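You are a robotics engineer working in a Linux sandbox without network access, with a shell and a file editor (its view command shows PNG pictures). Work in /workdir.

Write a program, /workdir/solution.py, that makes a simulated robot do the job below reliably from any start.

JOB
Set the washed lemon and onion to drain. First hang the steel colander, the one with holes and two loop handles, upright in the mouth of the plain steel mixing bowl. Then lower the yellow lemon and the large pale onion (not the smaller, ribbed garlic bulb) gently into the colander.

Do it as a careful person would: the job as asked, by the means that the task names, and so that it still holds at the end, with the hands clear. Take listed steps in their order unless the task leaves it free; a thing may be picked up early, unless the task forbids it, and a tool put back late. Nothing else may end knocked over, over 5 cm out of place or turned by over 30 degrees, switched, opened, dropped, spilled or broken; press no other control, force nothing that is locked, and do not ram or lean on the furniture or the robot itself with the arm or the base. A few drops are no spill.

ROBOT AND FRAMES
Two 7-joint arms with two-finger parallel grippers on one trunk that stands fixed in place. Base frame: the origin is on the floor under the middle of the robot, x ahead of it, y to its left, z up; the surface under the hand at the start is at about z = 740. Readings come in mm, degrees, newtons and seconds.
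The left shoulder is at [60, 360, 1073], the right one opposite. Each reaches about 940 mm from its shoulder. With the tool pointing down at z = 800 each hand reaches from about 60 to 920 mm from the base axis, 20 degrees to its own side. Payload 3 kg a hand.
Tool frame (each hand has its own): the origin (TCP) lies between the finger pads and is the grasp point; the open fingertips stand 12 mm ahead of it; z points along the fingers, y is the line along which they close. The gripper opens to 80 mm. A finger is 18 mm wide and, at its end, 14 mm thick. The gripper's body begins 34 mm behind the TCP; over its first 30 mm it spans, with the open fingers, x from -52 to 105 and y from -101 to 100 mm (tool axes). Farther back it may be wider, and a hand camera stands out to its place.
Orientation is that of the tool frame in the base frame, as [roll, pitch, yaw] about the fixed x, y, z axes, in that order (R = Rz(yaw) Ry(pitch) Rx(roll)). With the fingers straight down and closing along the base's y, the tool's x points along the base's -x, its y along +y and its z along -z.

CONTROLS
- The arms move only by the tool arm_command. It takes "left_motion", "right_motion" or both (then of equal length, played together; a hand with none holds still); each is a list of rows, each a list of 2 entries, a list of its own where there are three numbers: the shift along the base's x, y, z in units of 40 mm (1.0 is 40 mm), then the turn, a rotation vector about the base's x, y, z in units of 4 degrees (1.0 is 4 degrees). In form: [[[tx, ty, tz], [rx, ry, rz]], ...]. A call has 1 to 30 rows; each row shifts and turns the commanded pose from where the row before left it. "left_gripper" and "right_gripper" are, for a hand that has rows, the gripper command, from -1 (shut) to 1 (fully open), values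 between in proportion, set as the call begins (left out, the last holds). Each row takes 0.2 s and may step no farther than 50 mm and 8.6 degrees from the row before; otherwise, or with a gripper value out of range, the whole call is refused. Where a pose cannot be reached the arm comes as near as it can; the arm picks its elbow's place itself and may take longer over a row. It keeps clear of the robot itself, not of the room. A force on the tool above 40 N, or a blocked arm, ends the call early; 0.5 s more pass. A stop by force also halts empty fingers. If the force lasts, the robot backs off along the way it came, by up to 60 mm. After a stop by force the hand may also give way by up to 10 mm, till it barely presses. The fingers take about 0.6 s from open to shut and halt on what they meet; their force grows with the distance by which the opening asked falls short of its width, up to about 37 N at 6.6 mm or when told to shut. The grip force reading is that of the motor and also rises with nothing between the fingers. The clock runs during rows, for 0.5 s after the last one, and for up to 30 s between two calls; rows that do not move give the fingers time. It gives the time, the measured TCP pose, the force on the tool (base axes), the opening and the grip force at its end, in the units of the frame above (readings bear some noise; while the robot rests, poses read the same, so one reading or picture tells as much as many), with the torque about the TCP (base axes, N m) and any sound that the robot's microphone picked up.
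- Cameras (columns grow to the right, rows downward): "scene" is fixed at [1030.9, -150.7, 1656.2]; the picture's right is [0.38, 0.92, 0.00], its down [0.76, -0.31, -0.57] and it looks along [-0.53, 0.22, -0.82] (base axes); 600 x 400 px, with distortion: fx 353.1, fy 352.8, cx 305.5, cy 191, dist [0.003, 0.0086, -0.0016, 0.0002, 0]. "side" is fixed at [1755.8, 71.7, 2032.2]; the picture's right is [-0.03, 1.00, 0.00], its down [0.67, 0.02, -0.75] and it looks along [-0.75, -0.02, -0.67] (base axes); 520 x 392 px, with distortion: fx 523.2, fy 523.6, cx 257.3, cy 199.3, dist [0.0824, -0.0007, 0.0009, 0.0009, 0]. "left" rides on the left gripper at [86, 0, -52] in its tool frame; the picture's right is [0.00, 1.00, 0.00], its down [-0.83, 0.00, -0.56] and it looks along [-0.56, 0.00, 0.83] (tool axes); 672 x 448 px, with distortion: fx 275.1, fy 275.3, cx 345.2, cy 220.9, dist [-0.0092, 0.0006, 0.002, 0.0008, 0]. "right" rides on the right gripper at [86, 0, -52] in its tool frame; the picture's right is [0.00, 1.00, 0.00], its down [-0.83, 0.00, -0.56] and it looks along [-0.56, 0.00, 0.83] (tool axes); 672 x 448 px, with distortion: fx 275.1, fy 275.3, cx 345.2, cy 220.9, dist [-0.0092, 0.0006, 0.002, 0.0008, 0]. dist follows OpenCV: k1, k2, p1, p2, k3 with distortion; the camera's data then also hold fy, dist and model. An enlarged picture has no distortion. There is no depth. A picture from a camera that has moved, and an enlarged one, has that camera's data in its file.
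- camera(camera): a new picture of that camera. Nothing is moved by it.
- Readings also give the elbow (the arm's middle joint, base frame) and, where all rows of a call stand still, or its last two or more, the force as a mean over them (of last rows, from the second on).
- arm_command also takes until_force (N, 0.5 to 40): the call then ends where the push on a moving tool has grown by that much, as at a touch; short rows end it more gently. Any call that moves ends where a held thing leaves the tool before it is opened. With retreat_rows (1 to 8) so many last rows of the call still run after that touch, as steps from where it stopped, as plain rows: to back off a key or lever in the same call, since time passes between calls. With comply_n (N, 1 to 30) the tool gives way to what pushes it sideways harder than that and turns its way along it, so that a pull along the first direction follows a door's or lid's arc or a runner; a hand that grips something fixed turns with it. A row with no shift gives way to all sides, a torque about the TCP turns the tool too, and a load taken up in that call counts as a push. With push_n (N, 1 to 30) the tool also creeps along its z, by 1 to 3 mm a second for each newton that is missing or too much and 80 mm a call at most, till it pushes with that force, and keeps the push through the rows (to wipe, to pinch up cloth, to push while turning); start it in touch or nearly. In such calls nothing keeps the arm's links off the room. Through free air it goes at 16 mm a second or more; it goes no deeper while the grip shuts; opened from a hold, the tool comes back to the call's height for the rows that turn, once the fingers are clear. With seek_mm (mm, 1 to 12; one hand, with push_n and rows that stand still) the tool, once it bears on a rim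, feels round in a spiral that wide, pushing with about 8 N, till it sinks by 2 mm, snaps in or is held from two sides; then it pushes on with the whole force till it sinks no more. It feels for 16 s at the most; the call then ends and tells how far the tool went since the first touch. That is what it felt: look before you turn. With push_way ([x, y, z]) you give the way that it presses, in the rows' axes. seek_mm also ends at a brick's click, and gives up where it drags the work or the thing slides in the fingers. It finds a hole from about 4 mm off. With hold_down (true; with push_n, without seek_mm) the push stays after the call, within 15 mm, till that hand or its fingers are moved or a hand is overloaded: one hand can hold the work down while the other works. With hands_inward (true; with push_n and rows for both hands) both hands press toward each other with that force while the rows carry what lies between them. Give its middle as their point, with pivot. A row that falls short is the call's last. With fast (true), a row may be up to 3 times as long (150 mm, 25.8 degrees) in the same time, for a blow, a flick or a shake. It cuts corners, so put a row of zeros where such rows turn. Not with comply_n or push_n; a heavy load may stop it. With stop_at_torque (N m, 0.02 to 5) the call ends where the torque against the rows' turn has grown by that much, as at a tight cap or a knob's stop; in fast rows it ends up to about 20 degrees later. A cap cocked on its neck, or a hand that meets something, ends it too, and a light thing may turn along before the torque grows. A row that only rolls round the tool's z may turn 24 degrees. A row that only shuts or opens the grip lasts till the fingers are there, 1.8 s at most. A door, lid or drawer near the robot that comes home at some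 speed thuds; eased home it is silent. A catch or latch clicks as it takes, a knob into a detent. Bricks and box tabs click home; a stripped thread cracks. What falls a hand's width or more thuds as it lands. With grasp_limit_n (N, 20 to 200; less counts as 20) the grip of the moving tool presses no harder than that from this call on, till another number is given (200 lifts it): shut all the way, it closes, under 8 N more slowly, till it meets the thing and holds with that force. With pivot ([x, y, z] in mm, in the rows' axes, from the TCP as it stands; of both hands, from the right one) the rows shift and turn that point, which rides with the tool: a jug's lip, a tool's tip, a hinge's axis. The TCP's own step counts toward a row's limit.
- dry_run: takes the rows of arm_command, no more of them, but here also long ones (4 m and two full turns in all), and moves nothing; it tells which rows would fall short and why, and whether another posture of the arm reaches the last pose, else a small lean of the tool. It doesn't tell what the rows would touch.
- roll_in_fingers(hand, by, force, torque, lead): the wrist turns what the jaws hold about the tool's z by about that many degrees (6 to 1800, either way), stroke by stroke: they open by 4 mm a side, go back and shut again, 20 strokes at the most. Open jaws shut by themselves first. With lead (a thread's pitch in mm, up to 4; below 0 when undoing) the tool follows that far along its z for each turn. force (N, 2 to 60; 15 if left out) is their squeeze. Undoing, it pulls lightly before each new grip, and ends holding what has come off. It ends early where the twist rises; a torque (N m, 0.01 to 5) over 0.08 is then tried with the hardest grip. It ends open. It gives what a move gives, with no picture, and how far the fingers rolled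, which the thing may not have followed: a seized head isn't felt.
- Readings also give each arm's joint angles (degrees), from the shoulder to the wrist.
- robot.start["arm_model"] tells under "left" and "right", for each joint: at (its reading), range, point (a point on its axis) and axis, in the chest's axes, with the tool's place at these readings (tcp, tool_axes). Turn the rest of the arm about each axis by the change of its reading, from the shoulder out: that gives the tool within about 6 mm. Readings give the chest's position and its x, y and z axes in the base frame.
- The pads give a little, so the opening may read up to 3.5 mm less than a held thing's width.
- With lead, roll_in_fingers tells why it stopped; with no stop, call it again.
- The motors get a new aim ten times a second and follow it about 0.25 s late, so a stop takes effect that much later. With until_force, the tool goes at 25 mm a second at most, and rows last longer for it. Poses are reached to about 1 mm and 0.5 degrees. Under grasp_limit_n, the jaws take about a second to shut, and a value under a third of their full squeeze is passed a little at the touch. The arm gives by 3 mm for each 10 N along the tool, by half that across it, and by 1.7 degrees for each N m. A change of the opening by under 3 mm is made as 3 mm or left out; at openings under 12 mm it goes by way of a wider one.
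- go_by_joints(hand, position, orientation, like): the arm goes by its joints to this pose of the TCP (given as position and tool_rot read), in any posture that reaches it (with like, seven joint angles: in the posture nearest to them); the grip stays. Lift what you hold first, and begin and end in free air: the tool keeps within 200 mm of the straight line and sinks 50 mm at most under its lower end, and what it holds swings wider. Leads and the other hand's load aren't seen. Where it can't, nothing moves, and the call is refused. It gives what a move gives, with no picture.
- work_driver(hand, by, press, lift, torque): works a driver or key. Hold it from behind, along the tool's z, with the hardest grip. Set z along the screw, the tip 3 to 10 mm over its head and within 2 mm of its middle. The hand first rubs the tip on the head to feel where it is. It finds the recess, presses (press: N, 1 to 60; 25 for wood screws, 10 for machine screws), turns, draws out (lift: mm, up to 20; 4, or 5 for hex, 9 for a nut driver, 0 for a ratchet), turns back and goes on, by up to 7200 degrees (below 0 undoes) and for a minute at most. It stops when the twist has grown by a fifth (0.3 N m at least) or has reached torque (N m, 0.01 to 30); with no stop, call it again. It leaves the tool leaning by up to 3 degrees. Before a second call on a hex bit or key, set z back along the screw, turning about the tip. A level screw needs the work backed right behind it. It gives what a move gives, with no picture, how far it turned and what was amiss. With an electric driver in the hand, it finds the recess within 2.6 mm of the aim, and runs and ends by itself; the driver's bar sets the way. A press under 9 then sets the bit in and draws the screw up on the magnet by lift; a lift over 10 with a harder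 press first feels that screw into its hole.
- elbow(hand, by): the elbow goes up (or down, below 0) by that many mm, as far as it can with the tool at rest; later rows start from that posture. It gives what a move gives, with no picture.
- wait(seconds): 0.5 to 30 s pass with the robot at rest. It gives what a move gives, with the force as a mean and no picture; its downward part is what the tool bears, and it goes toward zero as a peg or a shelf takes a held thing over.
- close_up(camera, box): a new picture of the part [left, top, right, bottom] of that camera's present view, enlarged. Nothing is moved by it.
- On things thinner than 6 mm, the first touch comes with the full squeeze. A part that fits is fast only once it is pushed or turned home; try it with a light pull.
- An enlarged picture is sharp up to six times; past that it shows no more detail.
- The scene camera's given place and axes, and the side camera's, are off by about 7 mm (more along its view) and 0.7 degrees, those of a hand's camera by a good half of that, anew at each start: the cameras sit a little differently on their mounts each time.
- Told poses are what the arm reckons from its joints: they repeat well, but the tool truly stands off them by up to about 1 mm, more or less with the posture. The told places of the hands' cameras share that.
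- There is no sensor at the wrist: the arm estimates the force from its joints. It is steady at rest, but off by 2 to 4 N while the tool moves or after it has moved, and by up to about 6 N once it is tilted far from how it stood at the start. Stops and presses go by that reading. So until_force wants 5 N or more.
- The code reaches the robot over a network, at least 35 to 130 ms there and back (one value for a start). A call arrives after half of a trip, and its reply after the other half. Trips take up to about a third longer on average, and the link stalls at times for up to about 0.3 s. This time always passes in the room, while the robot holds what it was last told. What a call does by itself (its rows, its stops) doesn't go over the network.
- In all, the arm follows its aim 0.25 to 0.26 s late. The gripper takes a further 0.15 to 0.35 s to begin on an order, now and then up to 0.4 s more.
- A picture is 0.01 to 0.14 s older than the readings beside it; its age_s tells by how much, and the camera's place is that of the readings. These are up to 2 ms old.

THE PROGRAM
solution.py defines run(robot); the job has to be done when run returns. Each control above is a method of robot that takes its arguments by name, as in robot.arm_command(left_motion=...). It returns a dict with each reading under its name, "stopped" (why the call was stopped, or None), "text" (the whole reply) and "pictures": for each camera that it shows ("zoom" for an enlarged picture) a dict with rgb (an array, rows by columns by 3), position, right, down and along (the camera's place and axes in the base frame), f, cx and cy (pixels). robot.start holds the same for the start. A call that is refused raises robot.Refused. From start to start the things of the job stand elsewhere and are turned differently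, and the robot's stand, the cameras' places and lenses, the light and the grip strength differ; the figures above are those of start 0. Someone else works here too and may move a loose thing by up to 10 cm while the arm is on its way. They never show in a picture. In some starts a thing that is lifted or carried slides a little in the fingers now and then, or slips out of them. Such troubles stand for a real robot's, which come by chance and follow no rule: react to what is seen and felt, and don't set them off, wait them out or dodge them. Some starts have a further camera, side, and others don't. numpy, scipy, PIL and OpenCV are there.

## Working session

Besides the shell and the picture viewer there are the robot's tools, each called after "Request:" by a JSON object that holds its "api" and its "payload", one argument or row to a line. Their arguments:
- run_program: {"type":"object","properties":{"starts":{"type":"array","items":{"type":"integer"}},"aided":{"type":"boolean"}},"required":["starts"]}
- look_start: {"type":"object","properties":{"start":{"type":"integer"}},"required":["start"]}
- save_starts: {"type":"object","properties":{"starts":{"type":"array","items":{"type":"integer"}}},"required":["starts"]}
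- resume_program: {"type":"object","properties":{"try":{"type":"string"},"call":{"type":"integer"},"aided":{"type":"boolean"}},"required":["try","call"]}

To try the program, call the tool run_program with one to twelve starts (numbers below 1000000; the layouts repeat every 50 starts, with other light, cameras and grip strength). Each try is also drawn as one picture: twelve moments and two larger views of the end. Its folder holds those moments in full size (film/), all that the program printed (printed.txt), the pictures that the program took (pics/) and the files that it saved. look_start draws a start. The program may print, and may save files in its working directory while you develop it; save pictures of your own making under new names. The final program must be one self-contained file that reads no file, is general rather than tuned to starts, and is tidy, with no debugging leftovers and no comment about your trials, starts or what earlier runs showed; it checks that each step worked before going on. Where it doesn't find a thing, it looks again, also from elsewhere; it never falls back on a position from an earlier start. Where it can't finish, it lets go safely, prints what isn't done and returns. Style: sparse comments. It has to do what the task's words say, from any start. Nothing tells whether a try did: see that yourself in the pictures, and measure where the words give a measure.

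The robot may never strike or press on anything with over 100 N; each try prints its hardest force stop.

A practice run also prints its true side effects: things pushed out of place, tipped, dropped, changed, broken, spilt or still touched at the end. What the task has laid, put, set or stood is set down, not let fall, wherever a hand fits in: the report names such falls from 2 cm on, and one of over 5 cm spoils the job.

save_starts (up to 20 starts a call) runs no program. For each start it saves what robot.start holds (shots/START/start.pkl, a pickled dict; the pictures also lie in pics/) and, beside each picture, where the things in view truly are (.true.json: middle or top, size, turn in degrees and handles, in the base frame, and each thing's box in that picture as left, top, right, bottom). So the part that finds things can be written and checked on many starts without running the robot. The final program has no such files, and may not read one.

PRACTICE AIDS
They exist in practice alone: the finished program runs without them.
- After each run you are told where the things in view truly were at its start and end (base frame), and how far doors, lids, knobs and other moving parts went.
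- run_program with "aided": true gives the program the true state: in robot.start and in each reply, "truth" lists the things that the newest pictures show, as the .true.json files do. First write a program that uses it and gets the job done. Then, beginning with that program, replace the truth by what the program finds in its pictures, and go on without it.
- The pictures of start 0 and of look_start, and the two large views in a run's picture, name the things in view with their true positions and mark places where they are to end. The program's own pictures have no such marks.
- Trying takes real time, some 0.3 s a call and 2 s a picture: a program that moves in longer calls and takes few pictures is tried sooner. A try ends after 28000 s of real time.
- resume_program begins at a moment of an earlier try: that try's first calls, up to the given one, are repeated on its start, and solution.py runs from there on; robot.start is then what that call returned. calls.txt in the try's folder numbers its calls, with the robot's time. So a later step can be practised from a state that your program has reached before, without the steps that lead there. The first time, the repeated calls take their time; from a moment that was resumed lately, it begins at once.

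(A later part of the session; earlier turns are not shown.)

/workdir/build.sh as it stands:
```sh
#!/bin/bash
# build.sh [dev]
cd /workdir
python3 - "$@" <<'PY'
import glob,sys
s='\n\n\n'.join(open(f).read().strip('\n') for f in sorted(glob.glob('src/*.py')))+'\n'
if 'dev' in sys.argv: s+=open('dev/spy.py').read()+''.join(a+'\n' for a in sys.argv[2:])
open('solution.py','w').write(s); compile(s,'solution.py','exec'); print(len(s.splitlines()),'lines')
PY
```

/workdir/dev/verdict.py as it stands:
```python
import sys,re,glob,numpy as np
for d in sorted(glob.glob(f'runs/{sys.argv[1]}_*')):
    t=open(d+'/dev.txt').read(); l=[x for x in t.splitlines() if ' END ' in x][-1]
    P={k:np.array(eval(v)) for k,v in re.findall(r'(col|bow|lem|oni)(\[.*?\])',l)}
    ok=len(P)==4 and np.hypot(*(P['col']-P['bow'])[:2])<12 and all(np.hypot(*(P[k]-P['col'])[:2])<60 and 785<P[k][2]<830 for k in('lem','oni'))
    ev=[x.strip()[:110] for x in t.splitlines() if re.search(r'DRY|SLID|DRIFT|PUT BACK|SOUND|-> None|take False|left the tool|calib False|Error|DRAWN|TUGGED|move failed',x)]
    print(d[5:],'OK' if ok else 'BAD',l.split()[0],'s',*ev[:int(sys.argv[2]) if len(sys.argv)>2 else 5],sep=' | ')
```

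Request:
{"api": "run_program", "payload": {
  "starts": [223,224,225,227,228,229,230,231,233,234,235,236],
  "aided": true
}}

```text
start 223: the program ran to its end; ended at 250 s after 141 calls; force stops 0; side effects: none; picture: runs/042_start223/film.png
truly, at the start (base frame, mm): colander middle [409.0, 273.0, 796.0], turned 100.0 degrees; mixing bowl top [401.0, -111.0, 744.0], turned -91.0 degrees; lemon middle [654.0, -66.0, 768.0], turned -117.0 degrees; onion middle [805.0, -156.0, 779.0], turned -113.0 degrees; steel mixing bowl middle [401.0, -111.0, 795.0], turned -91.0 degrees; tomato middle [632.0, -374.0, 788.0]; piece of mozzarella middle [673.0, 459.0, 754.0], turned 114.0 degrees; piece of mozzarella middle [720.0, 409.0, 754.0], turned 71.0 degrees; wooden spoon middle [740.0, -276.0, 747.0], turned 0.0 degrees; basil leaf middle [704.0, 441.0, 752.0], turned 140.0 degrees; mushroom middle [737.0, -384.0, 782.0], turned 37.0 degrees; plain pizza base middle [740.0, 170.0, 750.0], turned 80.0 degrees
truly, at the end (base frame, mm): colander middle [401.0, -111.0, 808.0], turned 100.0 degrees; mixing bowl top [401.0, -111.0, 744.0], turned -91.0 degrees; lemon middle [367.0, -130.0, 800.0], turned -86.0 degrees; onion middle [411.0, -80.0, 813.0], turned -30.0 degrees; tomato middle [632.0, -374.0, 788.0]; tomato middle [638.0, -470.0, 788.0]
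truly, parts that move: dial turns from 0 (shut) to 355 (open) degrees: 0 at the start, 0 to 0 on the way, 0 at the end
The colander hangs in the bowl, with the lemon and the onion in it.

start 224: the program ran to its end; ended at 230 s after 127 calls; force stops 0; side effects: none; picture: runs/042_start224/film.png
truly, at the start (base frame, mm): colander middle [430.0, 146.0, 796.0], turned 90.0 degrees; mixing bowl top [433.0, -229.0, 744.0], turned 170.0 degrees; lemon middle [682.0, -263.0, 768.0], turned 79.0 degrees; onion middle [816.0, -243.0, 779.0], turned -27.0 degrees; steel mixing bowl middle [433.0, -229.0, 795.0], turned 170.0 degrees; tomato middle [632.0, -474.0, 788.0]; tomato middle [638.0, -570.0, 788.0]; mushroom middle [737.0, -484.0, 782.0], turned 37.0 degrees
truly, at the end (base frame, mm): colander middle [433.0, -229.0, 808.0], turned 90.0 degrees; mixing bowl top [433.0, -229.0, 744.0], turned 170.0 degrees; lemon middle [404.0, -208.0, 797.0], turned 53.0 degrees; onion middle [462.0, -234.0, 813.0], turned -12.0 degrees; steel mixing bowl middle [433.0, -229.0, 795.0], turned 170.0 degrees; tomato middle [632.0, -474.0, 788.0]; tomato middle [638.0, -570.0, 788.0]
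truly, parts that move: dial turns from 0 (shut) to 355 (open) degrees: 0 at the start, 0 to 0 on the way, 0 at the end
The colander hangs in the bowl, with the lemon and the onion in it.

start 225: the program ran to its end; ended at 252 s after 141 calls; force stops 0; side effects: none; picture: runs/042_start225/film.png
truly, at the start (base frame, mm): colander middle [478.0, 34.0, 796.0], turned 168.0 degrees; mixing bowl top [484.0, -257.0, 744.0], turned 164.0 degrees; lemon middle [707.0, -131.0, 768.0], turned -111.0 degrees; onion middle [862.0, -203.0, 779.0], turned 150.0 degrees; steel mixing bowl middle [484.0, -257.0, 795.0], turned 164.0 degrees; tomato middle [682.0, -424.0, 788.0]; tomato middle [688.0, -520.0, 788.0]; mushroom middle [787.0, -434.0, 782.0], turned 37.0 degrees; wooden spoon middle [790.0, -326.0, 747.0], turned 0.0 degrees; cherry tomato middle [800.0, -470.0, 776.0], turned 30.0 degrees; wooden board middle [790.0, -475.0, 751.0], turned 0.0 degrees
truly, at the end (base frame, mm): colander middle [484.0, -257.0, 808.0], turned 160.0 degrees; mixing bowl top [484.0, -257.0, 744.0], turned 163.0 degrees; lemon middle [492.0, -287.0, 797.0], turned -128.0 degrees; onion middle [461.0, -238.0, 813.0], turned -158.0 degrees; steel mixing bowl middle [484.0, -257.0, 795.0], turned 163.0 degrees
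The colander hangs in the bowl, with the lemon and the onion in it.

start 227: the program ran to its end; ended at 239 s after 130 calls; force stops 0; side effects: none; picture: runs/042_start227/film.png
truly, at the start (base frame, mm): colander middle [471.0, 121.0, 796.0], turned 83.0 degrees; mixing bowl top [478.0, -245.0, 744.0], turned -177.0 degrees; lemon middle [676.0, -196.0, 768.0], turned -141.0 degrees; onion middle [881.0, -261.0, 779.0], turned 82.0 degrees; steel mixing bowl middle [478.0, -245.0, 795.0], turned -177.0 degrees; tomato middle [682.0, -474.0, 788.0]; piece of mozzarella middle [723.0, 359.0, 754.0], turned 114.0 degrees; piece of mozzarella middle [770.0, 309.0, 754.0], turned 71.0 degrees; basil leaf middle [754.0, 341.0, 752.0], turned 140.0 degrees; plain pizza base middle [790.0, 70.0, 750.0], turned 80.0 degrees; pizza pan middle [790.0, 70.0, 747.0], turned 0.0 degrees
truly, at the end (base frame, mm): colander middle [478.0, -245.0, 808.0], turned 80.0 degrees; lemon middle [450.0, -219.0, 799.0], turned -159.0 degrees; onion middle [473.0, -276.0, 811.0], turned 94.0 degrees; steel mixing bowl middle [478.0, -245.0, 795.0], turned -177.0 degrees
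The colander hangs in the bowl, with the lemon and the onion in it.

start 228: the program ran to its end; ended at 255 s after 135 calls; force stops 0; side effects: none; picture: runs/042_start228/film.png
truly, at the start (base frame, mm): colander middle [451.0, 161.0, 796.0], turned 88.0 degrees; mixing bowl top [463.0, -129.0, 744.0], turned -10.0 degrees; lemon middle [716.0, -160.0, 768.0], turned 128.0 degrees; onion middle [585.0, -359.0, 779.0], turned 103.0 degrees; steel mixing bowl middle [463.0, -129.0, 795.0], turned -10.0 degrees; piece of mozzarella middle [723.0, 359.0, 754.0], turned 114.0 degrees; piece of mozzarella middle [770.0, 309.0, 754.0], turned 71.0 degrees
truly, at the end (base frame, mm): colander middle [463.0, -129.0, 808.0], turned 90.0 degrees; mixing bowl top [463.0, -129.0, 744.0], turned -10.0 degrees; lemon middle [430.0, -141.0, 796.0], turned 98.0 degrees; onion middle [490.0, -115.0, 817.0], turned 51.0 degrees
truly, parts that move: dial turns from 0 (shut) to 355 (open) degrees: 0 at the start, 0 to 0 on the way, 0 at the end
The colander hangs in the bowl, with the lemon and the onion in it.

start 229: the program ran to its end; ended at 242 s after 126 calls; force stops 0; side effects: none; picture: runs/042_start229/film.png
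truly, at the start (base frame, mm): colander middle [470.0, 150.0, 796.0], turned 90.0 degrees; mixing bowl top [454.0, -246.0, 744.0], turned -98.0 degrees; lemon middle [807.0, -247.0, 768.0], turned 65.0 degrees; onion middle [650.0, -259.0, 779.0], turned -153.0 degrees; steel mixing bowl middle [454.0, -246.0, 795.0], turned -98.0 degrees; tomato middle [632.0, -474.0, 788.0]
truly, at the end (base frame, mm): colander middle [454.0, -246.0, 808.0], turned 90.0 degrees; mixing bowl top [454.0, -246.0, 744.0], turned -98.0 degrees; lemon middle [427.0, -223.0, 798.0], turned 41.0 degrees; onion middle [479.0, -261.0, 812.0], turned -110.0 degrees; steel mixing bowl middle [454.0, -246.0, 795.0], turned -98.0 degrees; tomato middle [632.0, -474.0, 788.0]; tomato middle [638.0, -570.0, 788.0]
The colander hangs in the bowl, with the lemon and the onion in it.

start 230: the program ran to its end; ended at 245 s after 131 calls; force stops 0; side effects: none; picture: runs/042_start230/film.png
truly, at the start (base frame, mm): colander middle [482.0, 220.0, 796.0], turned 83.0 degrees; mixing bowl top [471.0, -253.0, 744.0], turned -71.0 degrees; lemon middle [850.0, -52.0, 768.0], turned 121.0 degrees; onion middle [712.0, -98.0, 779.0], turned -175.0 degrees; steel mixing bowl middle [471.0, -253.0, 795.0], turned -71.0 degrees; tomato middle [682.0, -374.0, 788.0]; mushroom middle [787.0, -384.0, 782.0], turned 37.0 degrees; wooden spoon middle [790.0, -276.0, 747.0], turned 0.0 degrees; tomato middle [688.0, -470.0, 788.0]
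truly, at the end (base frame, mm): colander middle [471.0, -253.0, 808.0], turned 130.0 degrees; lemon middle [451.0, -284.0, 798.0], turned 142.0 degrees; onion middle [476.0, -225.0, 812.0], turned -147.0 degrees; steel mixing bowl middle [471.0, -253.0, 795.0], turned -71.0 degrees
truly, parts that move: dial turns from 0 (shut) to 355 (open) degrees: 0 at the start, 0 to 0 on the way, 0 at the end
The colander hangs in the bowl, with the lemon and the onion in it.

start 231: the program ran to its end; ended at 246 s after 129 calls; force stops 0; side effects: none; picture: runs/042_start231/film.png
truly, at the start (base frame, mm): colander middle [425.0, 144.0, 796.0], turned -101.0 degrees; mixing bowl top [439.0, -218.0, 744.0], turned 77.0 degrees; lemon middle [829.0, -97.0, 768.0], turned 43.0 degrees; onion middle [704.0, -166.0, 779.0], turned 18.0 degrees; steel mixing bowl middle [439.0, -218.0, 795.0], turned 77.0 degrees; piece of mozzarella middle [720.0, 359.0, 754.0], turned 71.0 degrees; piece of mozzarella middle [673.0, 409.0, 754.0], turned 114.0 degrees; basil leaf middle [704.0, 391.0, 752.0], turned 140.0 degrees; plain pizza base middle [740.0, 120.0, 750.0], turned 80.0 degrees; pizza pan middle [740.0, 120.0, 747.0], turned 0.0 degrees; piece of mozzarella middle [734.0, 427.0, 754.0], turned 160.0 degrees; piece of mozzarella middle [788.0, 379.0, 754.0], turned 54.0 degrees; basil leaf middle [764.0, 405.0, 752.0], turned 50.0 degrees; tomato middle [632.0, -424.0, 788.0]; margherita pizza middle [740.0, 425.0, 750.0], turned 40.0 degrees; pizza pan middle [740.0, 425.0, 747.0], turned 0.0 degrees
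truly, at the end (base frame, mm): colander middle [439.0, -218.0, 808.0], turned -100.0 degrees; mixing bowl top [439.0, -218.0, 744.0], turned 77.0 degrees; lemon middle [405.0, -228.0, 799.0], turned 59.0 degrees; onion middle [477.0, -212.0, 816.0], turned 103.0 degrees; steel mixing bowl middle [439.0, -218.0, 795.0], turned 77.0 degrees; tomato middle [632.0, -424.0, 788.0]; tomato middle [638.0, -520.0, 788.0]
truly, parts that move: dial turns from 0 (shut) to 355 (open) degrees: 0 at the start, 0 to 0 on the way, 0 at the end
The colander hangs in the bowl, with the lemon and the onion in it.

start 233: the program ran to its end; ended at 238 s after 128 calls; force stops 0; side effects: none; picture: runs/042_start233/film.png
truly, at the start (base frame, mm): colander middle [570.0, 200.0, 796.0], turned 90.0 degrees; mixing bowl top [590.0, -120.0, 744.0], turned 0.0 degrees; lemon middle [760.0, -81.0, 768.0], turned 178.0 degrees; onion middle [777.0, -232.0, 779.0], turned 39.0 degrees; steel mixing bowl middle [590.0, -120.0, 795.0], turned 0.0 degrees; piece of mozzarella middle [773.0, 409.0, 754.0], turned 114.0 degrees; tomato middle [732.0, -424.0, 788.0]; basil leaf middle [804.0, 391.0, 752.0], turned 140.0 degrees; piece of mozzarella middle [820.0, 359.0, 754.0], turned 71.0 degrees; piece of mozzarella middle [794.0, 475.0, 754.0], turned 167.0 degrees
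truly, at the end (base frame, mm): colander middle [590.0, -120.0, 808.0], turned 89.0 degrees; mixing bowl top [590.0, -120.0, 744.0], turned 0.0 degrees; lemon middle [629.0, -133.0, 801.0], turned 100.0 degrees; onion middle [567.0, -98.0, 813.0], turned 131.0 degrees
truly, parts that move: dial turns from 0 (shut) to 355 (open) degrees: 0 at the start, 0 to 0 on the way, 0 at the end
The colander hangs in the bowl, with the lemon and the onion in it.

start 234: the program ran to its end; ended at 221 s after 125 calls; force stops 0; side effects: none; picture: runs/042_start234/film.png
truly, at the start (base frame, mm): colander middle [570.0, 200.0, 796.0], turned 90.0 degrees; mixing bowl top [519.0, -148.0, 744.0], turned 17.0 degrees; lemon middle [733.0, -229.0, 768.0], turned -5.0 degrees; onion middle [857.0, -191.0, 779.0], turned 18.0 degrees; steel mixing bowl middle [519.0, -148.0, 795.0], turned 17.0 degrees; tomato middle [732.0, -424.0, 788.0]
truly, at the end (base frame, mm): colander middle [518.0, -149.0, 808.0], turned 110.0 degrees; mixing bowl top [519.0, -148.0, 744.0], turned 17.0 degrees; lemon middle [484.0, -134.0, 798.0], turned 63.0 degrees; onion middle [540.0, -167.0, 811.0], turned -29.0 degrees
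The colander hangs in the bowl, with the lemon and the onion in it.

start 235: the program ran to its end; ended at 248 s after 140 calls; force stops 0; side effects: none; picture: runs/042_start235/film.png
truly, at the start (base frame, mm): colander middle [481.0, 334.0, 796.0], turned -85.0 degrees; mixing bowl top [482.0, -167.0, 744.0], turned -70.0 degrees; lemon middle [730.0, -31.0, 768.0], turned -145.0 degrees; onion middle [838.0, -167.0, 779.0], turned 15.0 degrees; steel mixing bowl middle [482.0, -167.0, 795.0], turned -70.0 degrees; tomato middle [682.0, -374.0, 788.0]
truly, at the end (base frame, mm): colander middle [482.0, -167.0, 808.0], turned -81.0 degrees; mixing bowl top [482.0, -167.0, 744.0], turned -71.0 degrees; lemon middle [449.0, -147.0, 800.0], turned -144.0 degrees; onion middle [486.0, -199.0, 812.0], turned 63.0 degrees; steel mixing bowl middle [482.0, -167.0, 795.0], turned -71.0 degrees
truly, parts that move: dial turns from 0 (shut) to 355 (open) degrees: 0 at the start, 0 to 0 on the way, 0 at the end
The colander hangs in the bowl, with the lemon and the onion in it.

start 236: the program ran to its end; ended at 232 s after 126 calls; force stops 0; side effects: none; picture: runs/042_start236/film.png
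truly, at the start (base frame, mm): colander middle [520.0, 250.0, 796.0], turned 90.0 degrees; mixing bowl top [462.0, -100.0, 744.0], turned 91.0 degrees; lemon middle [829.0, -36.0, 768.0], turned -122.0 degrees; onion middle [708.0, -91.0, 779.0], turned 34.0 degrees; steel mixing bowl middle [462.0, -100.0, 795.0], turned 91.0 degrees; piece of mozzarella middle [723.0, 459.0, 754.0], turned 114.0 degrees; basil leaf middle [754.0, 441.0, 752.0], turned 140.0 degrees; piece of mozzarella middle [770.0, 409.0, 754.0], turned 71.0 degrees; piece of mozzarella middle [744.0, 525.0, 754.0], turned 167.0 degrees; piece of mozzarella middle [784.0, 477.0, 754.0], turned 160.0 degrees; margherita pizza middle [790.0, 475.0, 750.0], turned 40.0 degrees; pizza pan middle [790.0, 475.0, 747.0], turned 0.0 degrees; basil leaf middle [814.0, 455.0, 752.0], turned 50.0 degrees; piece of mozzarella middle [838.0, 429.0, 754.0], turned 54.0 degrees; tomato middle [682.0, -374.0, 788.0]; basil leaf middle [816.0, 505.0, 752.0], turned 130.0 degrees
truly, at the end (base frame, mm): colander middle [462.0, -100.0, 808.0], turned 91.0 degrees; mixing bowl top [462.0, -100.0, 744.0], turned 91.0 degrees; lemon middle [423.0, -109.0, 799.0], turned -108.0 degrees; onion middle [468.0, -79.0, 812.0], turned 105.0 degrees
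truly, parts that move: dial turns from 0 (shut) to 355 (open) degrees: 0 at the start, 0 to 0 on the way, 0 at the end
The colander hangs in the bowl, with the lemon and the onion in it.
```

```bash
cd /workdir && python3 dev/verdict.py 042
```

```text
042_start223 | OK | 249.6 | s | 50.8   -> None
042_start224 | OK | 230.3 | s
042_start225 | OK | 251.4 | s | 53.0   -> None
042_start227 | OK | 238.9 | s
042_start228 | OK | 255.3 | s | 154.8   move failed right [ 434.8 -150.   824.5] goal [ 433.8 -147.4  805.1] 0.3
042_start229 | OK | 242.3 | s
042_start230 | OK | 244.8 | s
042_start231 | OK | 246.1 | s
042_start233 | OK | 238.0 | s
042_start234 | OK | 221.2 | s
042_start235 | OK | 247.6 | s | 51.4   -> None
042_start236 | OK | 232.1 | s
```

```bash
cd /workdir && cut -c1-180 runs/042_start228/dev.txt | grep -v "    fit\|holes" | awk '$1>135 && $1<185'; ./build.sh dev "FRUITS=dict(reversed(FRUITS.items()))" "EMU={'colander':(1,9)}"
```

```text
 137.4 plans 10 0.2s right c813 [ 433.8 -147.4  808.1] yaw97 lean[-13.1  10.9]
 142.4 review right [ 434.2 -149.7  940.2] 54.0 pic 24 load lemon [ 434.  -149.9  939.2] s1.00 tilt17.0 yaw-79 | err [-1.   0.1  0.2] yaw-5 T18
 142.4 in_place True 0.2s
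 142.4   -> True
 147.5 review right [ 434.8 -149.4  837.2] 54.0 pic 25 load lemon [ 434.6 -149.6  836.2] s1.00 tilt17.0 yaw-79 | err [-0.4  0.4  0.2] yaw-5 T18
 151.9   -> True
 154.8   STOP 82 right [434.8, -150.0, 824.5] 54.0 stopped in row 8 (right hand): the force on the tool changed by as much as was asked; the commanded pose now l
 154.8   move failed right [ 434.8 -150.   824.5] goal [ 433.8 -147.4  805.1] 0.3
 156.4 plans 10 0.2s right c813 [ 431.2 -143.7  808.5] yaw83 lean[-9.2 13.1]
 159.6 review right [ 431.6 -142.8  940.1] 54.0 pic 27 load lemon [ 431.4 -143.   939.1] s1.00 tilt16.2 yaw-94 | err [-0.6  1.   0.1] yaw-6 T17
 159.6 in_place True 0.1s
 159.6   -> True
 164.7 review right [ 431.1 -142.6  839.3] 54.0 pic 28 load lemon [ 430.9 -142.8  838.3] s1.00 tilt16.1 yaw-94 | err [-1.1  1.2  0.3] yaw-5 T17
 164.7   -> True
 169.4 release right [ 431.1 -142.9  807.2] 54.0 [ 430.9 -143.1  806.2] call 90
 169.4   truth col[463.0, -129.0, 808.0]t6 bow[463.0, -129.0, 795.0]t0 lem[432.0, -144.0, 806.0]t17 oni[585.0, -359.0, 779.0]t0
 173.2 examine colander [ 457.4 -129.9  862.6] pic 31
 184.9   -> colander [ 457.2 -130.   862.1] s1.00 tilt5.7 yaw90 | err [-5.8 -1.  -1.2] yaw0 T6 0.9s
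 184.9 check ['onion'] col[463.0, -129.0, 808.0]t6 bow[463.0, -129.0, 795.0]t0 lem[432.0, -142.0, 796.0]t20 oni[585.0, -359.0, 779.0]t0
 184.9   inside lemon [ 431.  -140.1  801. ] s0.95 tilt0.0 yaw87 | err [-1.   1.9  5. ] yaw-5 T20
 184.9 examine onion [ 583.6 -360.6  769. ] pic 33
1279 lines
```

Request:
{"api": "run_program", "payload": {
  "starts": [237,238,251,254,257,262,270,274],
  "aided": true
}}

```text
start 237: the program ran to its end; ended at 269 s after 157 calls; force stops 0; side effects: none; picture: runs/043_start237/film.png
truly, at the start (base frame, mm): colander middle [464.0, 163.0, 796.0], turned -179.0 degrees; mixing bowl top [474.0, -156.0, 744.0], turned 113.0 degrees; lemon middle [815.0, -104.0, 768.0], turned -73.0 degrees; onion middle [772.0, -214.0, 779.0], turned 6.0 degrees; tomato middle [682.0, -424.0, 788.0]; steel mixing bowl middle [474.0, -156.0, 795.0], turned 113.0 degrees; mushroom middle [787.0, -434.0, 782.0], turned 37.0 degrees; wooden spoon middle [790.0, -326.0, 747.0], turned 0.0 degrees; tomato middle [688.0, -520.0, 788.0]; cherry tomato middle [800.0, -470.0, 776.0], turned 30.0 degrees; wooden board middle [790.0, -475.0, 751.0], turned 0.0 degrees; mushroom middle [788.0, -550.0, 781.0], turned 38.0 degrees; garlic bulb middle [891.0, -465.0, 788.0], turned 24.0 degrees
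truly, at the end (base frame, mm): colander middle [474.0, -155.0, 808.0], turned -180.0 degrees; mixing bowl top [474.0, -156.0, 744.0], turned 113.0 degrees; lemon middle [513.0, -155.0, 803.0], turned -117.0 degrees; onion middle [454.0, -180.0, 811.0], turned -50.0 degrees; steel mixing bowl middle [474.0, -156.0, 795.0], turned 113.0 degrees
truly, parts that move: dial turns from 0 (shut) to 355 (open) degrees: 0 at the start, 0 to 0 on the way, 0 at the end
The colander slipped out of the fingers.
The colander hangs in the bowl, with the lemon and the onion in it.

start 238: the program ran to its end; ended at 252 s after 144 calls; force stops 0; side effects: none; picture: runs/043_start238/film.png
truly, at the start (base frame, mm): colander middle [469.0, 203.0, 796.0], turned -105.0 degrees; mixing bowl top [474.0, -120.0, 744.0], turned -102.0 degrees; lemon middle [751.0, -129.0, 768.0], turned -11.0 degrees; onion middle [681.0, -227.0, 779.0], turned 82.0 degrees; tomato middle [682.0, -424.0, 788.0]; steel mixing bowl middle [474.0, -120.0, 795.0], turned -102.0 degrees; mushroom middle [787.0, -434.0, 782.0], turned 37.0 degrees; tomato middle [688.0, -520.0, 788.0]; wooden spoon middle [790.0, -326.0, 747.0], turned 0.0 degrees; cherry tomato middle [800.0, -470.0, 776.0], turned 30.0 degrees; wooden board middle [790.0, -475.0, 751.0], turned 0.0 degrees; mushroom middle [788.0, -550.0, 781.0], turned 38.0 degrees
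truly, at the end (base frame, mm): colander middle [473.0, -118.0, 808.0], turned -105.0 degrees; mixing bowl top [473.0, -118.0, 744.0], turned -105.0 degrees; lemon middle [480.0, -151.0, 803.0], turned 34.0 degrees; onion middle [474.0, -83.0, 797.0], turned 178.0 degrees
The colander slipped out of the fingers.
The colander hangs in the bowl, with the lemon and the onion in it.

start 251: the program ran to its end; ended at 284 s after 159 calls; force stops 0; side effects: none; picture: runs/043_start251/film.png
truly, at the start (base frame, mm): colander middle [570.0, 200.0, 796.0], turned 90.0 degrees; mixing bowl top [522.0, -141.0, 744.0], turned 0.0 degrees; lemon middle [830.0, -80.0, 768.0], turned -3.0 degrees; onion middle [803.0, -180.0, 779.0], turned 126.0 degrees; steel mixing bowl middle [522.0, -141.0, 795.0], turned 0.0 degrees; tomato middle [732.0, -424.0, 788.0]
truly, at the end (base frame, mm): colander middle [518.0, -141.0, 808.0], turned 50.0 degrees; mixing bowl top [519.0, -141.0, 744.0], turned -5.0 degrees; lemon middle [541.0, -118.0, 800.0], turned -43.0 degrees; onion middle [485.0, -143.0, 811.0], turned 128.0 degrees
truly, parts that move: dial turns from 0 (shut) to 355 (open) degrees: 0 at the start, 0 to 0 on the way, 0 at the end
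The colander slipped out of the fingers.
The colander hangs in the bowl, with the lemon and the onion in it.

start 254: the program ran to its end; ended at 295 s after 172 calls; force stops 1, the hardest at 40 N; side effects: none; picture: runs/043_start254/film.png
truly, at the start (base frame, mm): colander middle [520.0, 200.0, 796.0], turned 90.0 degrees; mixing bowl top [504.0, -224.0, 744.0], turned -99.0 degrees; lemon middle [860.0, -184.0, 768.0], turned 62.0 degrees; onion middle [711.0, -179.0, 779.0], turned -111.0 degrees; steel mixing bowl middle [504.0, -224.0, 795.0], turned -99.0 degrees; tomato middle [682.0, -424.0, 788.0]; piece of mozzarella middle [723.0, 409.0, 754.0], turned 114.0 degrees
truly, at the end (base frame, mm): colander middle [503.0, -224.0, 808.0], turned 90.0 degrees; mixing bowl top [504.0, -224.0, 744.0], turned -99.0 degrees; lemon middle [521.0, -258.0, 802.0], turned -170.0 degrees; onion middle [485.0, -203.0, 809.0], turned -166.0 degrees; steel mixing bowl middle [504.0, -224.0, 795.0], turned -99.0 degrees
truly, parts that move: dial turns from 0 (shut) to 355 (open) degrees: 0 at the start, 0 to 0 on the way, 0 at the end
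The colander slipped out of the fingers.
The colander hangs in the bowl, with the lemon and the onion in it.

start 257: the program ran to its end; ended at 291 s after 169 calls; force stops 0; side effects: none; picture: runs/043_start257/film.png
truly, at the start (base frame, mm): colander middle [470.0, 200.0, 796.0], turned 90.0 degrees; mixing bowl top [462.0, -171.0, 744.0], turned 180.0 degrees; lemon middle [763.0, -116.0, 768.0], turned -104.0 degrees; onion middle [674.0, -142.0, 779.0], turned -179.0 degrees; steel mixing bowl middle [462.0, -171.0, 795.0], turned 180.0 degrees; tomato middle [632.0, -424.0, 788.0]; piece of mozzarella middle [673.0, 409.0, 754.0], turned 114.0 degrees; piece of mozzarella middle [720.0, 359.0, 754.0], turned 71.0 degrees; basil leaf middle [704.0, 391.0, 752.0], turned 140.0 degrees; plain pizza base middle [740.0, 120.0, 750.0], turned 80.0 degrees; pizza pan middle [740.0, 120.0, 747.0], turned 0.0 degrees; piece of mozzarella middle [734.0, 427.0, 754.0], turned 160.0 degrees; piece of mozzarella middle [694.0, 475.0, 754.0], turned 167.0 degrees; margherita pizza middle [740.0, 425.0, 750.0], turned 40.0 degrees; basil leaf middle [764.0, 405.0, 752.0], turned 50.0 degrees; pizza pan middle [740.0, 425.0, 747.0], turned 0.0 degrees
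truly, at the end (base frame, mm): colander middle [462.0, -171.0, 808.0], turned 90.0 degrees; mixing bowl top [462.0, -171.0, 744.0], turned 180.0 degrees; lemon middle [494.0, -177.0, 802.0], turned -128.0 degrees; onion middle [428.0, -178.0, 810.0], turned 138.0 degrees; tomato middle [632.0, -424.0, 788.0]; steel mixing bowl middle [462.0, -171.0, 795.0], turned 180.0 degrees; tomato middle [638.0, -520.0, 788.0]
truly, parts that move: dial turns from 0 (shut) to 355 (open) degrees: 0 at the start, 0 to 0 on the way, 0 at the end
The colander slipped out of the fingers.
The colander hangs in the bowl, with the lemon and the onion in it.

start 262: the program ran to its end; ended at 281 s after 154 calls; force stops 0; side effects: none; picture: runs/043_start262/film.png
truly, at the start (base frame, mm): colander middle [419.0, 186.0, 796.0], turned 89.0 degrees; mixing bowl top [426.0, -183.0, 744.0], turned 19.0 degrees; lemon middle [733.0, -105.0, 768.0], turned 148.0 degrees; onion middle [724.0, -222.0, 779.0], turned 61.0 degrees; steel mixing bowl middle [426.0, -183.0, 795.0], turned 19.0 degrees; tomato middle [632.0, -424.0, 788.0]; piece of mozzarella middle [673.0, 409.0, 754.0], turned 114.0 degrees; piece of mozzarella middle [720.0, 359.0, 754.0], turned 71.0 degrees; basil leaf middle [704.0, 391.0, 752.0], turned 140.0 degrees
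truly, at the end (base frame, mm): colander middle [425.0, -183.0, 808.0], turned 90.0 degrees; mixing bowl top [426.0, -183.0, 744.0], turned 19.0 degrees; lemon middle [441.0, -222.0, 805.0], turned -179.0 degrees; onion middle [404.0, -164.0, 809.0], turned 152.0 degrees; steel mixing bowl middle [426.0, -183.0, 795.0], turned 19.0 degrees; tomato middle [632.0, -424.0, 788.0]; tomato middle [638.0, -520.0, 788.0]
truly, parts that move: dial turns from 0 (shut) to 355 (open) degrees: 0 at the start, 0 to 0 on the way, 0 at the end
The colander slipped out of the fingers.
The colander hangs in the bowl, with the lemon and the onion in it.

start 270: the program ran to its end; ended at 274 s after 156 calls; force stops 0; side effects: none; picture: runs/043_start270/film.png
truly, at the start (base frame, mm): colander middle [423.0, 165.0, 796.0], turned 87.0 degrees; mixing bowl top [471.0, -219.0, 744.0], turned 90.0 degrees; lemon middle [732.0, -127.0, 768.0], turned -82.0 degrees; onion middle [841.0, -228.0, 779.0], turned -89.0 degrees; steel mixing bowl middle [471.0, -219.0, 795.0], turned 90.0 degrees; piece of mozzarella middle [673.0, 409.0, 754.0], turned 114.0 degrees; piece of mozzarella middle [720.0, 359.0, 754.0], turned 71.0 degrees; basil leaf middle [704.0, 391.0, 752.0], turned 140.0 degrees; tomato middle [632.0, -424.0, 788.0]; piece of mozzarella middle [734.0, 427.0, 754.0], turned 160.0 degrees; plain pizza base middle [740.0, 120.0, 750.0], turned 80.0 degrees; piece of mozzarella middle [694.0, 475.0, 754.0], turned 167.0 degrees; margherita pizza middle [740.0, 425.0, 750.0], turned 40.0 degrees; pizza pan middle [740.0, 120.0, 747.0], turned 0.0 degrees; basil leaf middle [764.0, 405.0, 752.0], turned 50.0 degrees; pizza pan middle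 [740.0, 425.0, 747.0], turned 0.0 degrees
truly, at the end (base frame, mm): colander middle [471.0, -219.0, 808.0], turned 80.0 degrees; mixing bowl top [471.0, -219.0, 744.0], turned 90.0 degrees; lemon middle [507.0, -209.0, 804.0], turned -94.0 degrees; onion middle [443.0, -224.0, 808.0], turned -103.0 degrees; steel mixing bowl middle [471.0, -219.0, 795.0], turned 90.0 degrees; tomato middle [632.0, -424.0, 788.0]; tomato middle [638.0, -520.0, 788.0]
The colander slipped out of the fingers.
The colander hangs in the bowl, with the lemon and the onion in it.

start 274: the program ran to its end; ended at 251 s after 146 calls; force stops 0; side effects: none; picture: runs/043_start274/film.png
truly, at the start (base frame, mm): colander middle [430.0, 146.0, 796.0], turned 90.0 degrees; mixing bowl top [433.0, -229.0, 744.0], turned 170.0 degrees; lemon middle [682.0, -263.0, 768.0], turned 79.0 degrees; onion middle [816.0, -243.0, 779.0], turned -27.0 degrees; piece of mozzarella middle [720.0, 309.0, 754.0], turned 71.0 degrees; piece of mozzarella middle [673.0, 359.0, 754.0], turned 114.0 degrees; basil leaf middle [704.0, 341.0, 752.0], turned 140.0 degrees; piece of mozzarella middle [734.0, 377.0, 754.0], turned 160.0 degrees; basil leaf middle [764.0, 355.0, 752.0], turned 50.0 degrees; piece of mozzarella middle [788.0, 329.0, 754.0], turned 54.0 degrees; margherita pizza middle [740.0, 375.0, 750.0], turned 40.0 degrees; pizza pan middle [740.0, 375.0, 747.0], turned 0.0 degrees; piece of mozzarella middle [694.0, 425.0, 754.0], turned 167.0 degrees; basil leaf middle [766.0, 405.0, 752.0], turned 130.0 degrees; steel mixing bowl middle [433.0, -229.0, 795.0], turned 170.0 degrees; plain pizza base middle [740.0, 70.0, 750.0], turned 80.0 degrees
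truly, at the end (base frame, mm): colander middle [430.0, -226.0, 808.0], turned 84.0 degrees; mixing bowl top [430.0, -226.0, 744.0], turned 167.0 degrees; lemon middle [466.0, -218.0, 804.0], turned 77.0 degrees; onion middle [400.0, -234.0, 808.0], turned -23.0 degrees; steel mixing bowl middle [430.0, -226.0, 795.0], turned 167.0 degrees; tomato middle [632.0, -474.0, 788.0]; tomato middle [638.0, -570.0, 788.0]
truly, parts that move: dial turns from 0 (shut) to 355 (open) degrees: 0 at the start, 0 to 0 on the way, 0 at the end
The colander slipped out of the fingers.
The colander hangs in the bowl, with the lemon and the onion in it.
```

```bash
cd /workdir && python3 dev/verdict.py 043 7; grep -h EMULATED runs/043*/dev.txt; sed -i 's/^\(    \)wall=np.vstack/\1if nest is None: continue\n\1wall=np.vstack/' dev/t_gap.py; sed -n 1,14p dev/t_gap.py | cut -c1-200
```

```text
043_start237 | OK | 268.8 | s | 63.6   move failed left [ 479.4  250.1 1024.2] goal [ 491.1  -59.3 1022. ] 2.4 | 65.1 PUT BACK False
043_start238 | OK | 251.7 | s | 67.6   move failed left [ 570.7 -137.3 1021.9] goal [ 571.2 -136.9 1022. ] 0.5 | 69.1 PUT BACK False | 84.2   -> None 0.3s | 208.9   DRIFT [10.7  9.7 -0. ] was colander [ 474.3 -115.1  863.1] s1.00 tilt2.4 yaw76 | err [ 1.3  2.9 -0.2]  | 217.0   SLID lemon [ 476.7 -144.9  930.7] s0.90 tilt18.0 yaw123 | err [-2.3  3.1 -3.3] yaw-4 T20 | 217.0   DRIFT [-11.1  -9.4   0. ] was colander [ 485.  -105.3  863.1] s1.00 tilt2.4 yaw76 | err [12.  12.7 -0.
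043_start251 | OK | 284.0 | s | 66.2   move failed left [ 639.8   35.6 1021.2] goal [ 614.5 -106.9 1022. ] 9.5 | 67.8 PUT BACK False | 197.3   move failed right [ 491.7 -132.2  813.6] goal [ 491.3 -132.4  810.5] 0.2
043_start254 | OK | 294.7 | s | 48.9   -> None | 82.5   move failed right [585.7 124.9 993. ] goal [ 602.4 -225.2 1022. ] 2.5 | 84.0 PUT BACK False
043_start257 | OK | 290.5 | s | 60.7   move failed left [568.8 200.7 890.6] goal [568.6 200.3 900.2] 0.3 | 60.7 PUT BACK False | 95.5   -> None
043_start262 | OK | 280.7 | s | 67.2   move failed right [518.8 185.7 902.4] goal [517.6 186.8 900.3] 0.3 | 67.2 PUT BACK False
043_start270 | OK | 273.8 | s | 64.9   move failed right [519.9 156.4 902.9] goal [520.5 157.  899.9] 0.1 | 64.9 PUT BACK False
043_start274 | OK | 251.3 | s | 54.8   -> None | 97.7   move failed right [ 531.7 -229.4  998.8] goal [ 530.8 -229.1  896.4] 0.3 | 99.2 PUT BACK False | 109.9   -> None 0.2s
  63.6   EMULATED SLIP colander [479.4, 250.1, 1024.2] 0.0
  67.6   EMULATED SLIP colander [570.7, -137.3, 1021.9] 0.0
  66.2   EMULATED SLIP colander [639.8, 35.6, 1021.2] 0.0
  82.5   EMULATED SLIP colander [585.7, 124.9, 993.0] 0.0
  60.7   EMULATED SLIP colander [568.8, 200.7, 890.6] 0.0
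  67.2   EMULATED SLIP colander [518.8, 185.7, 902.4] 0.0
  64.9   EMULATED SLIP colander [519.9, 156.4, 902.9] 0.0
  97.7   EMULATED SLIP colander [531.7, -229.4, 998.8] 0.0
import sys; sys.path.insert(0,'dev')
from t_own import *
for name,L in logs(sys.argv[1]):
    C,A=setup(L); nest=None
    for i,v in enumerate(A):
        if v is None: continue
        if v.tag=='ex_colander' and A[i-1].tag=='ex_colander' and true(m,v,'colander').rise>5: nest=m.recognise([A[i-1],v],m.replace(true(m,v,'colander'),frame=np.eye(3)),True)
        if v.tag=='release' and v.read[v.cam+'_opening']>40:
            w=v.read[v.cam+'_opening']; k='lemon' if w<62 else 'onion'
            wall=np.vstack([nest.ring(r,h,np.arange(0,360,1.0)) for r,h in np.stack([np.interp(np.arange(0,10.01,.1),range(11),c) for c in m.WALLS['colander'].T],1)])
            def gap(boxes,P):
                loc=((P-v.pose[0])@v.pose[1])[:,None]; b=np.maximum(boxes[...,0]-loc,loc-boxes[...,1])
                return (np.linalg.norm(np.maximum(b,0),axis=2)+np.minimum(b.max(2),0)).min(0)
            F=m.finger_boxes(min(80,w+10)); lem=true(m,v,'lemon').surface()
```

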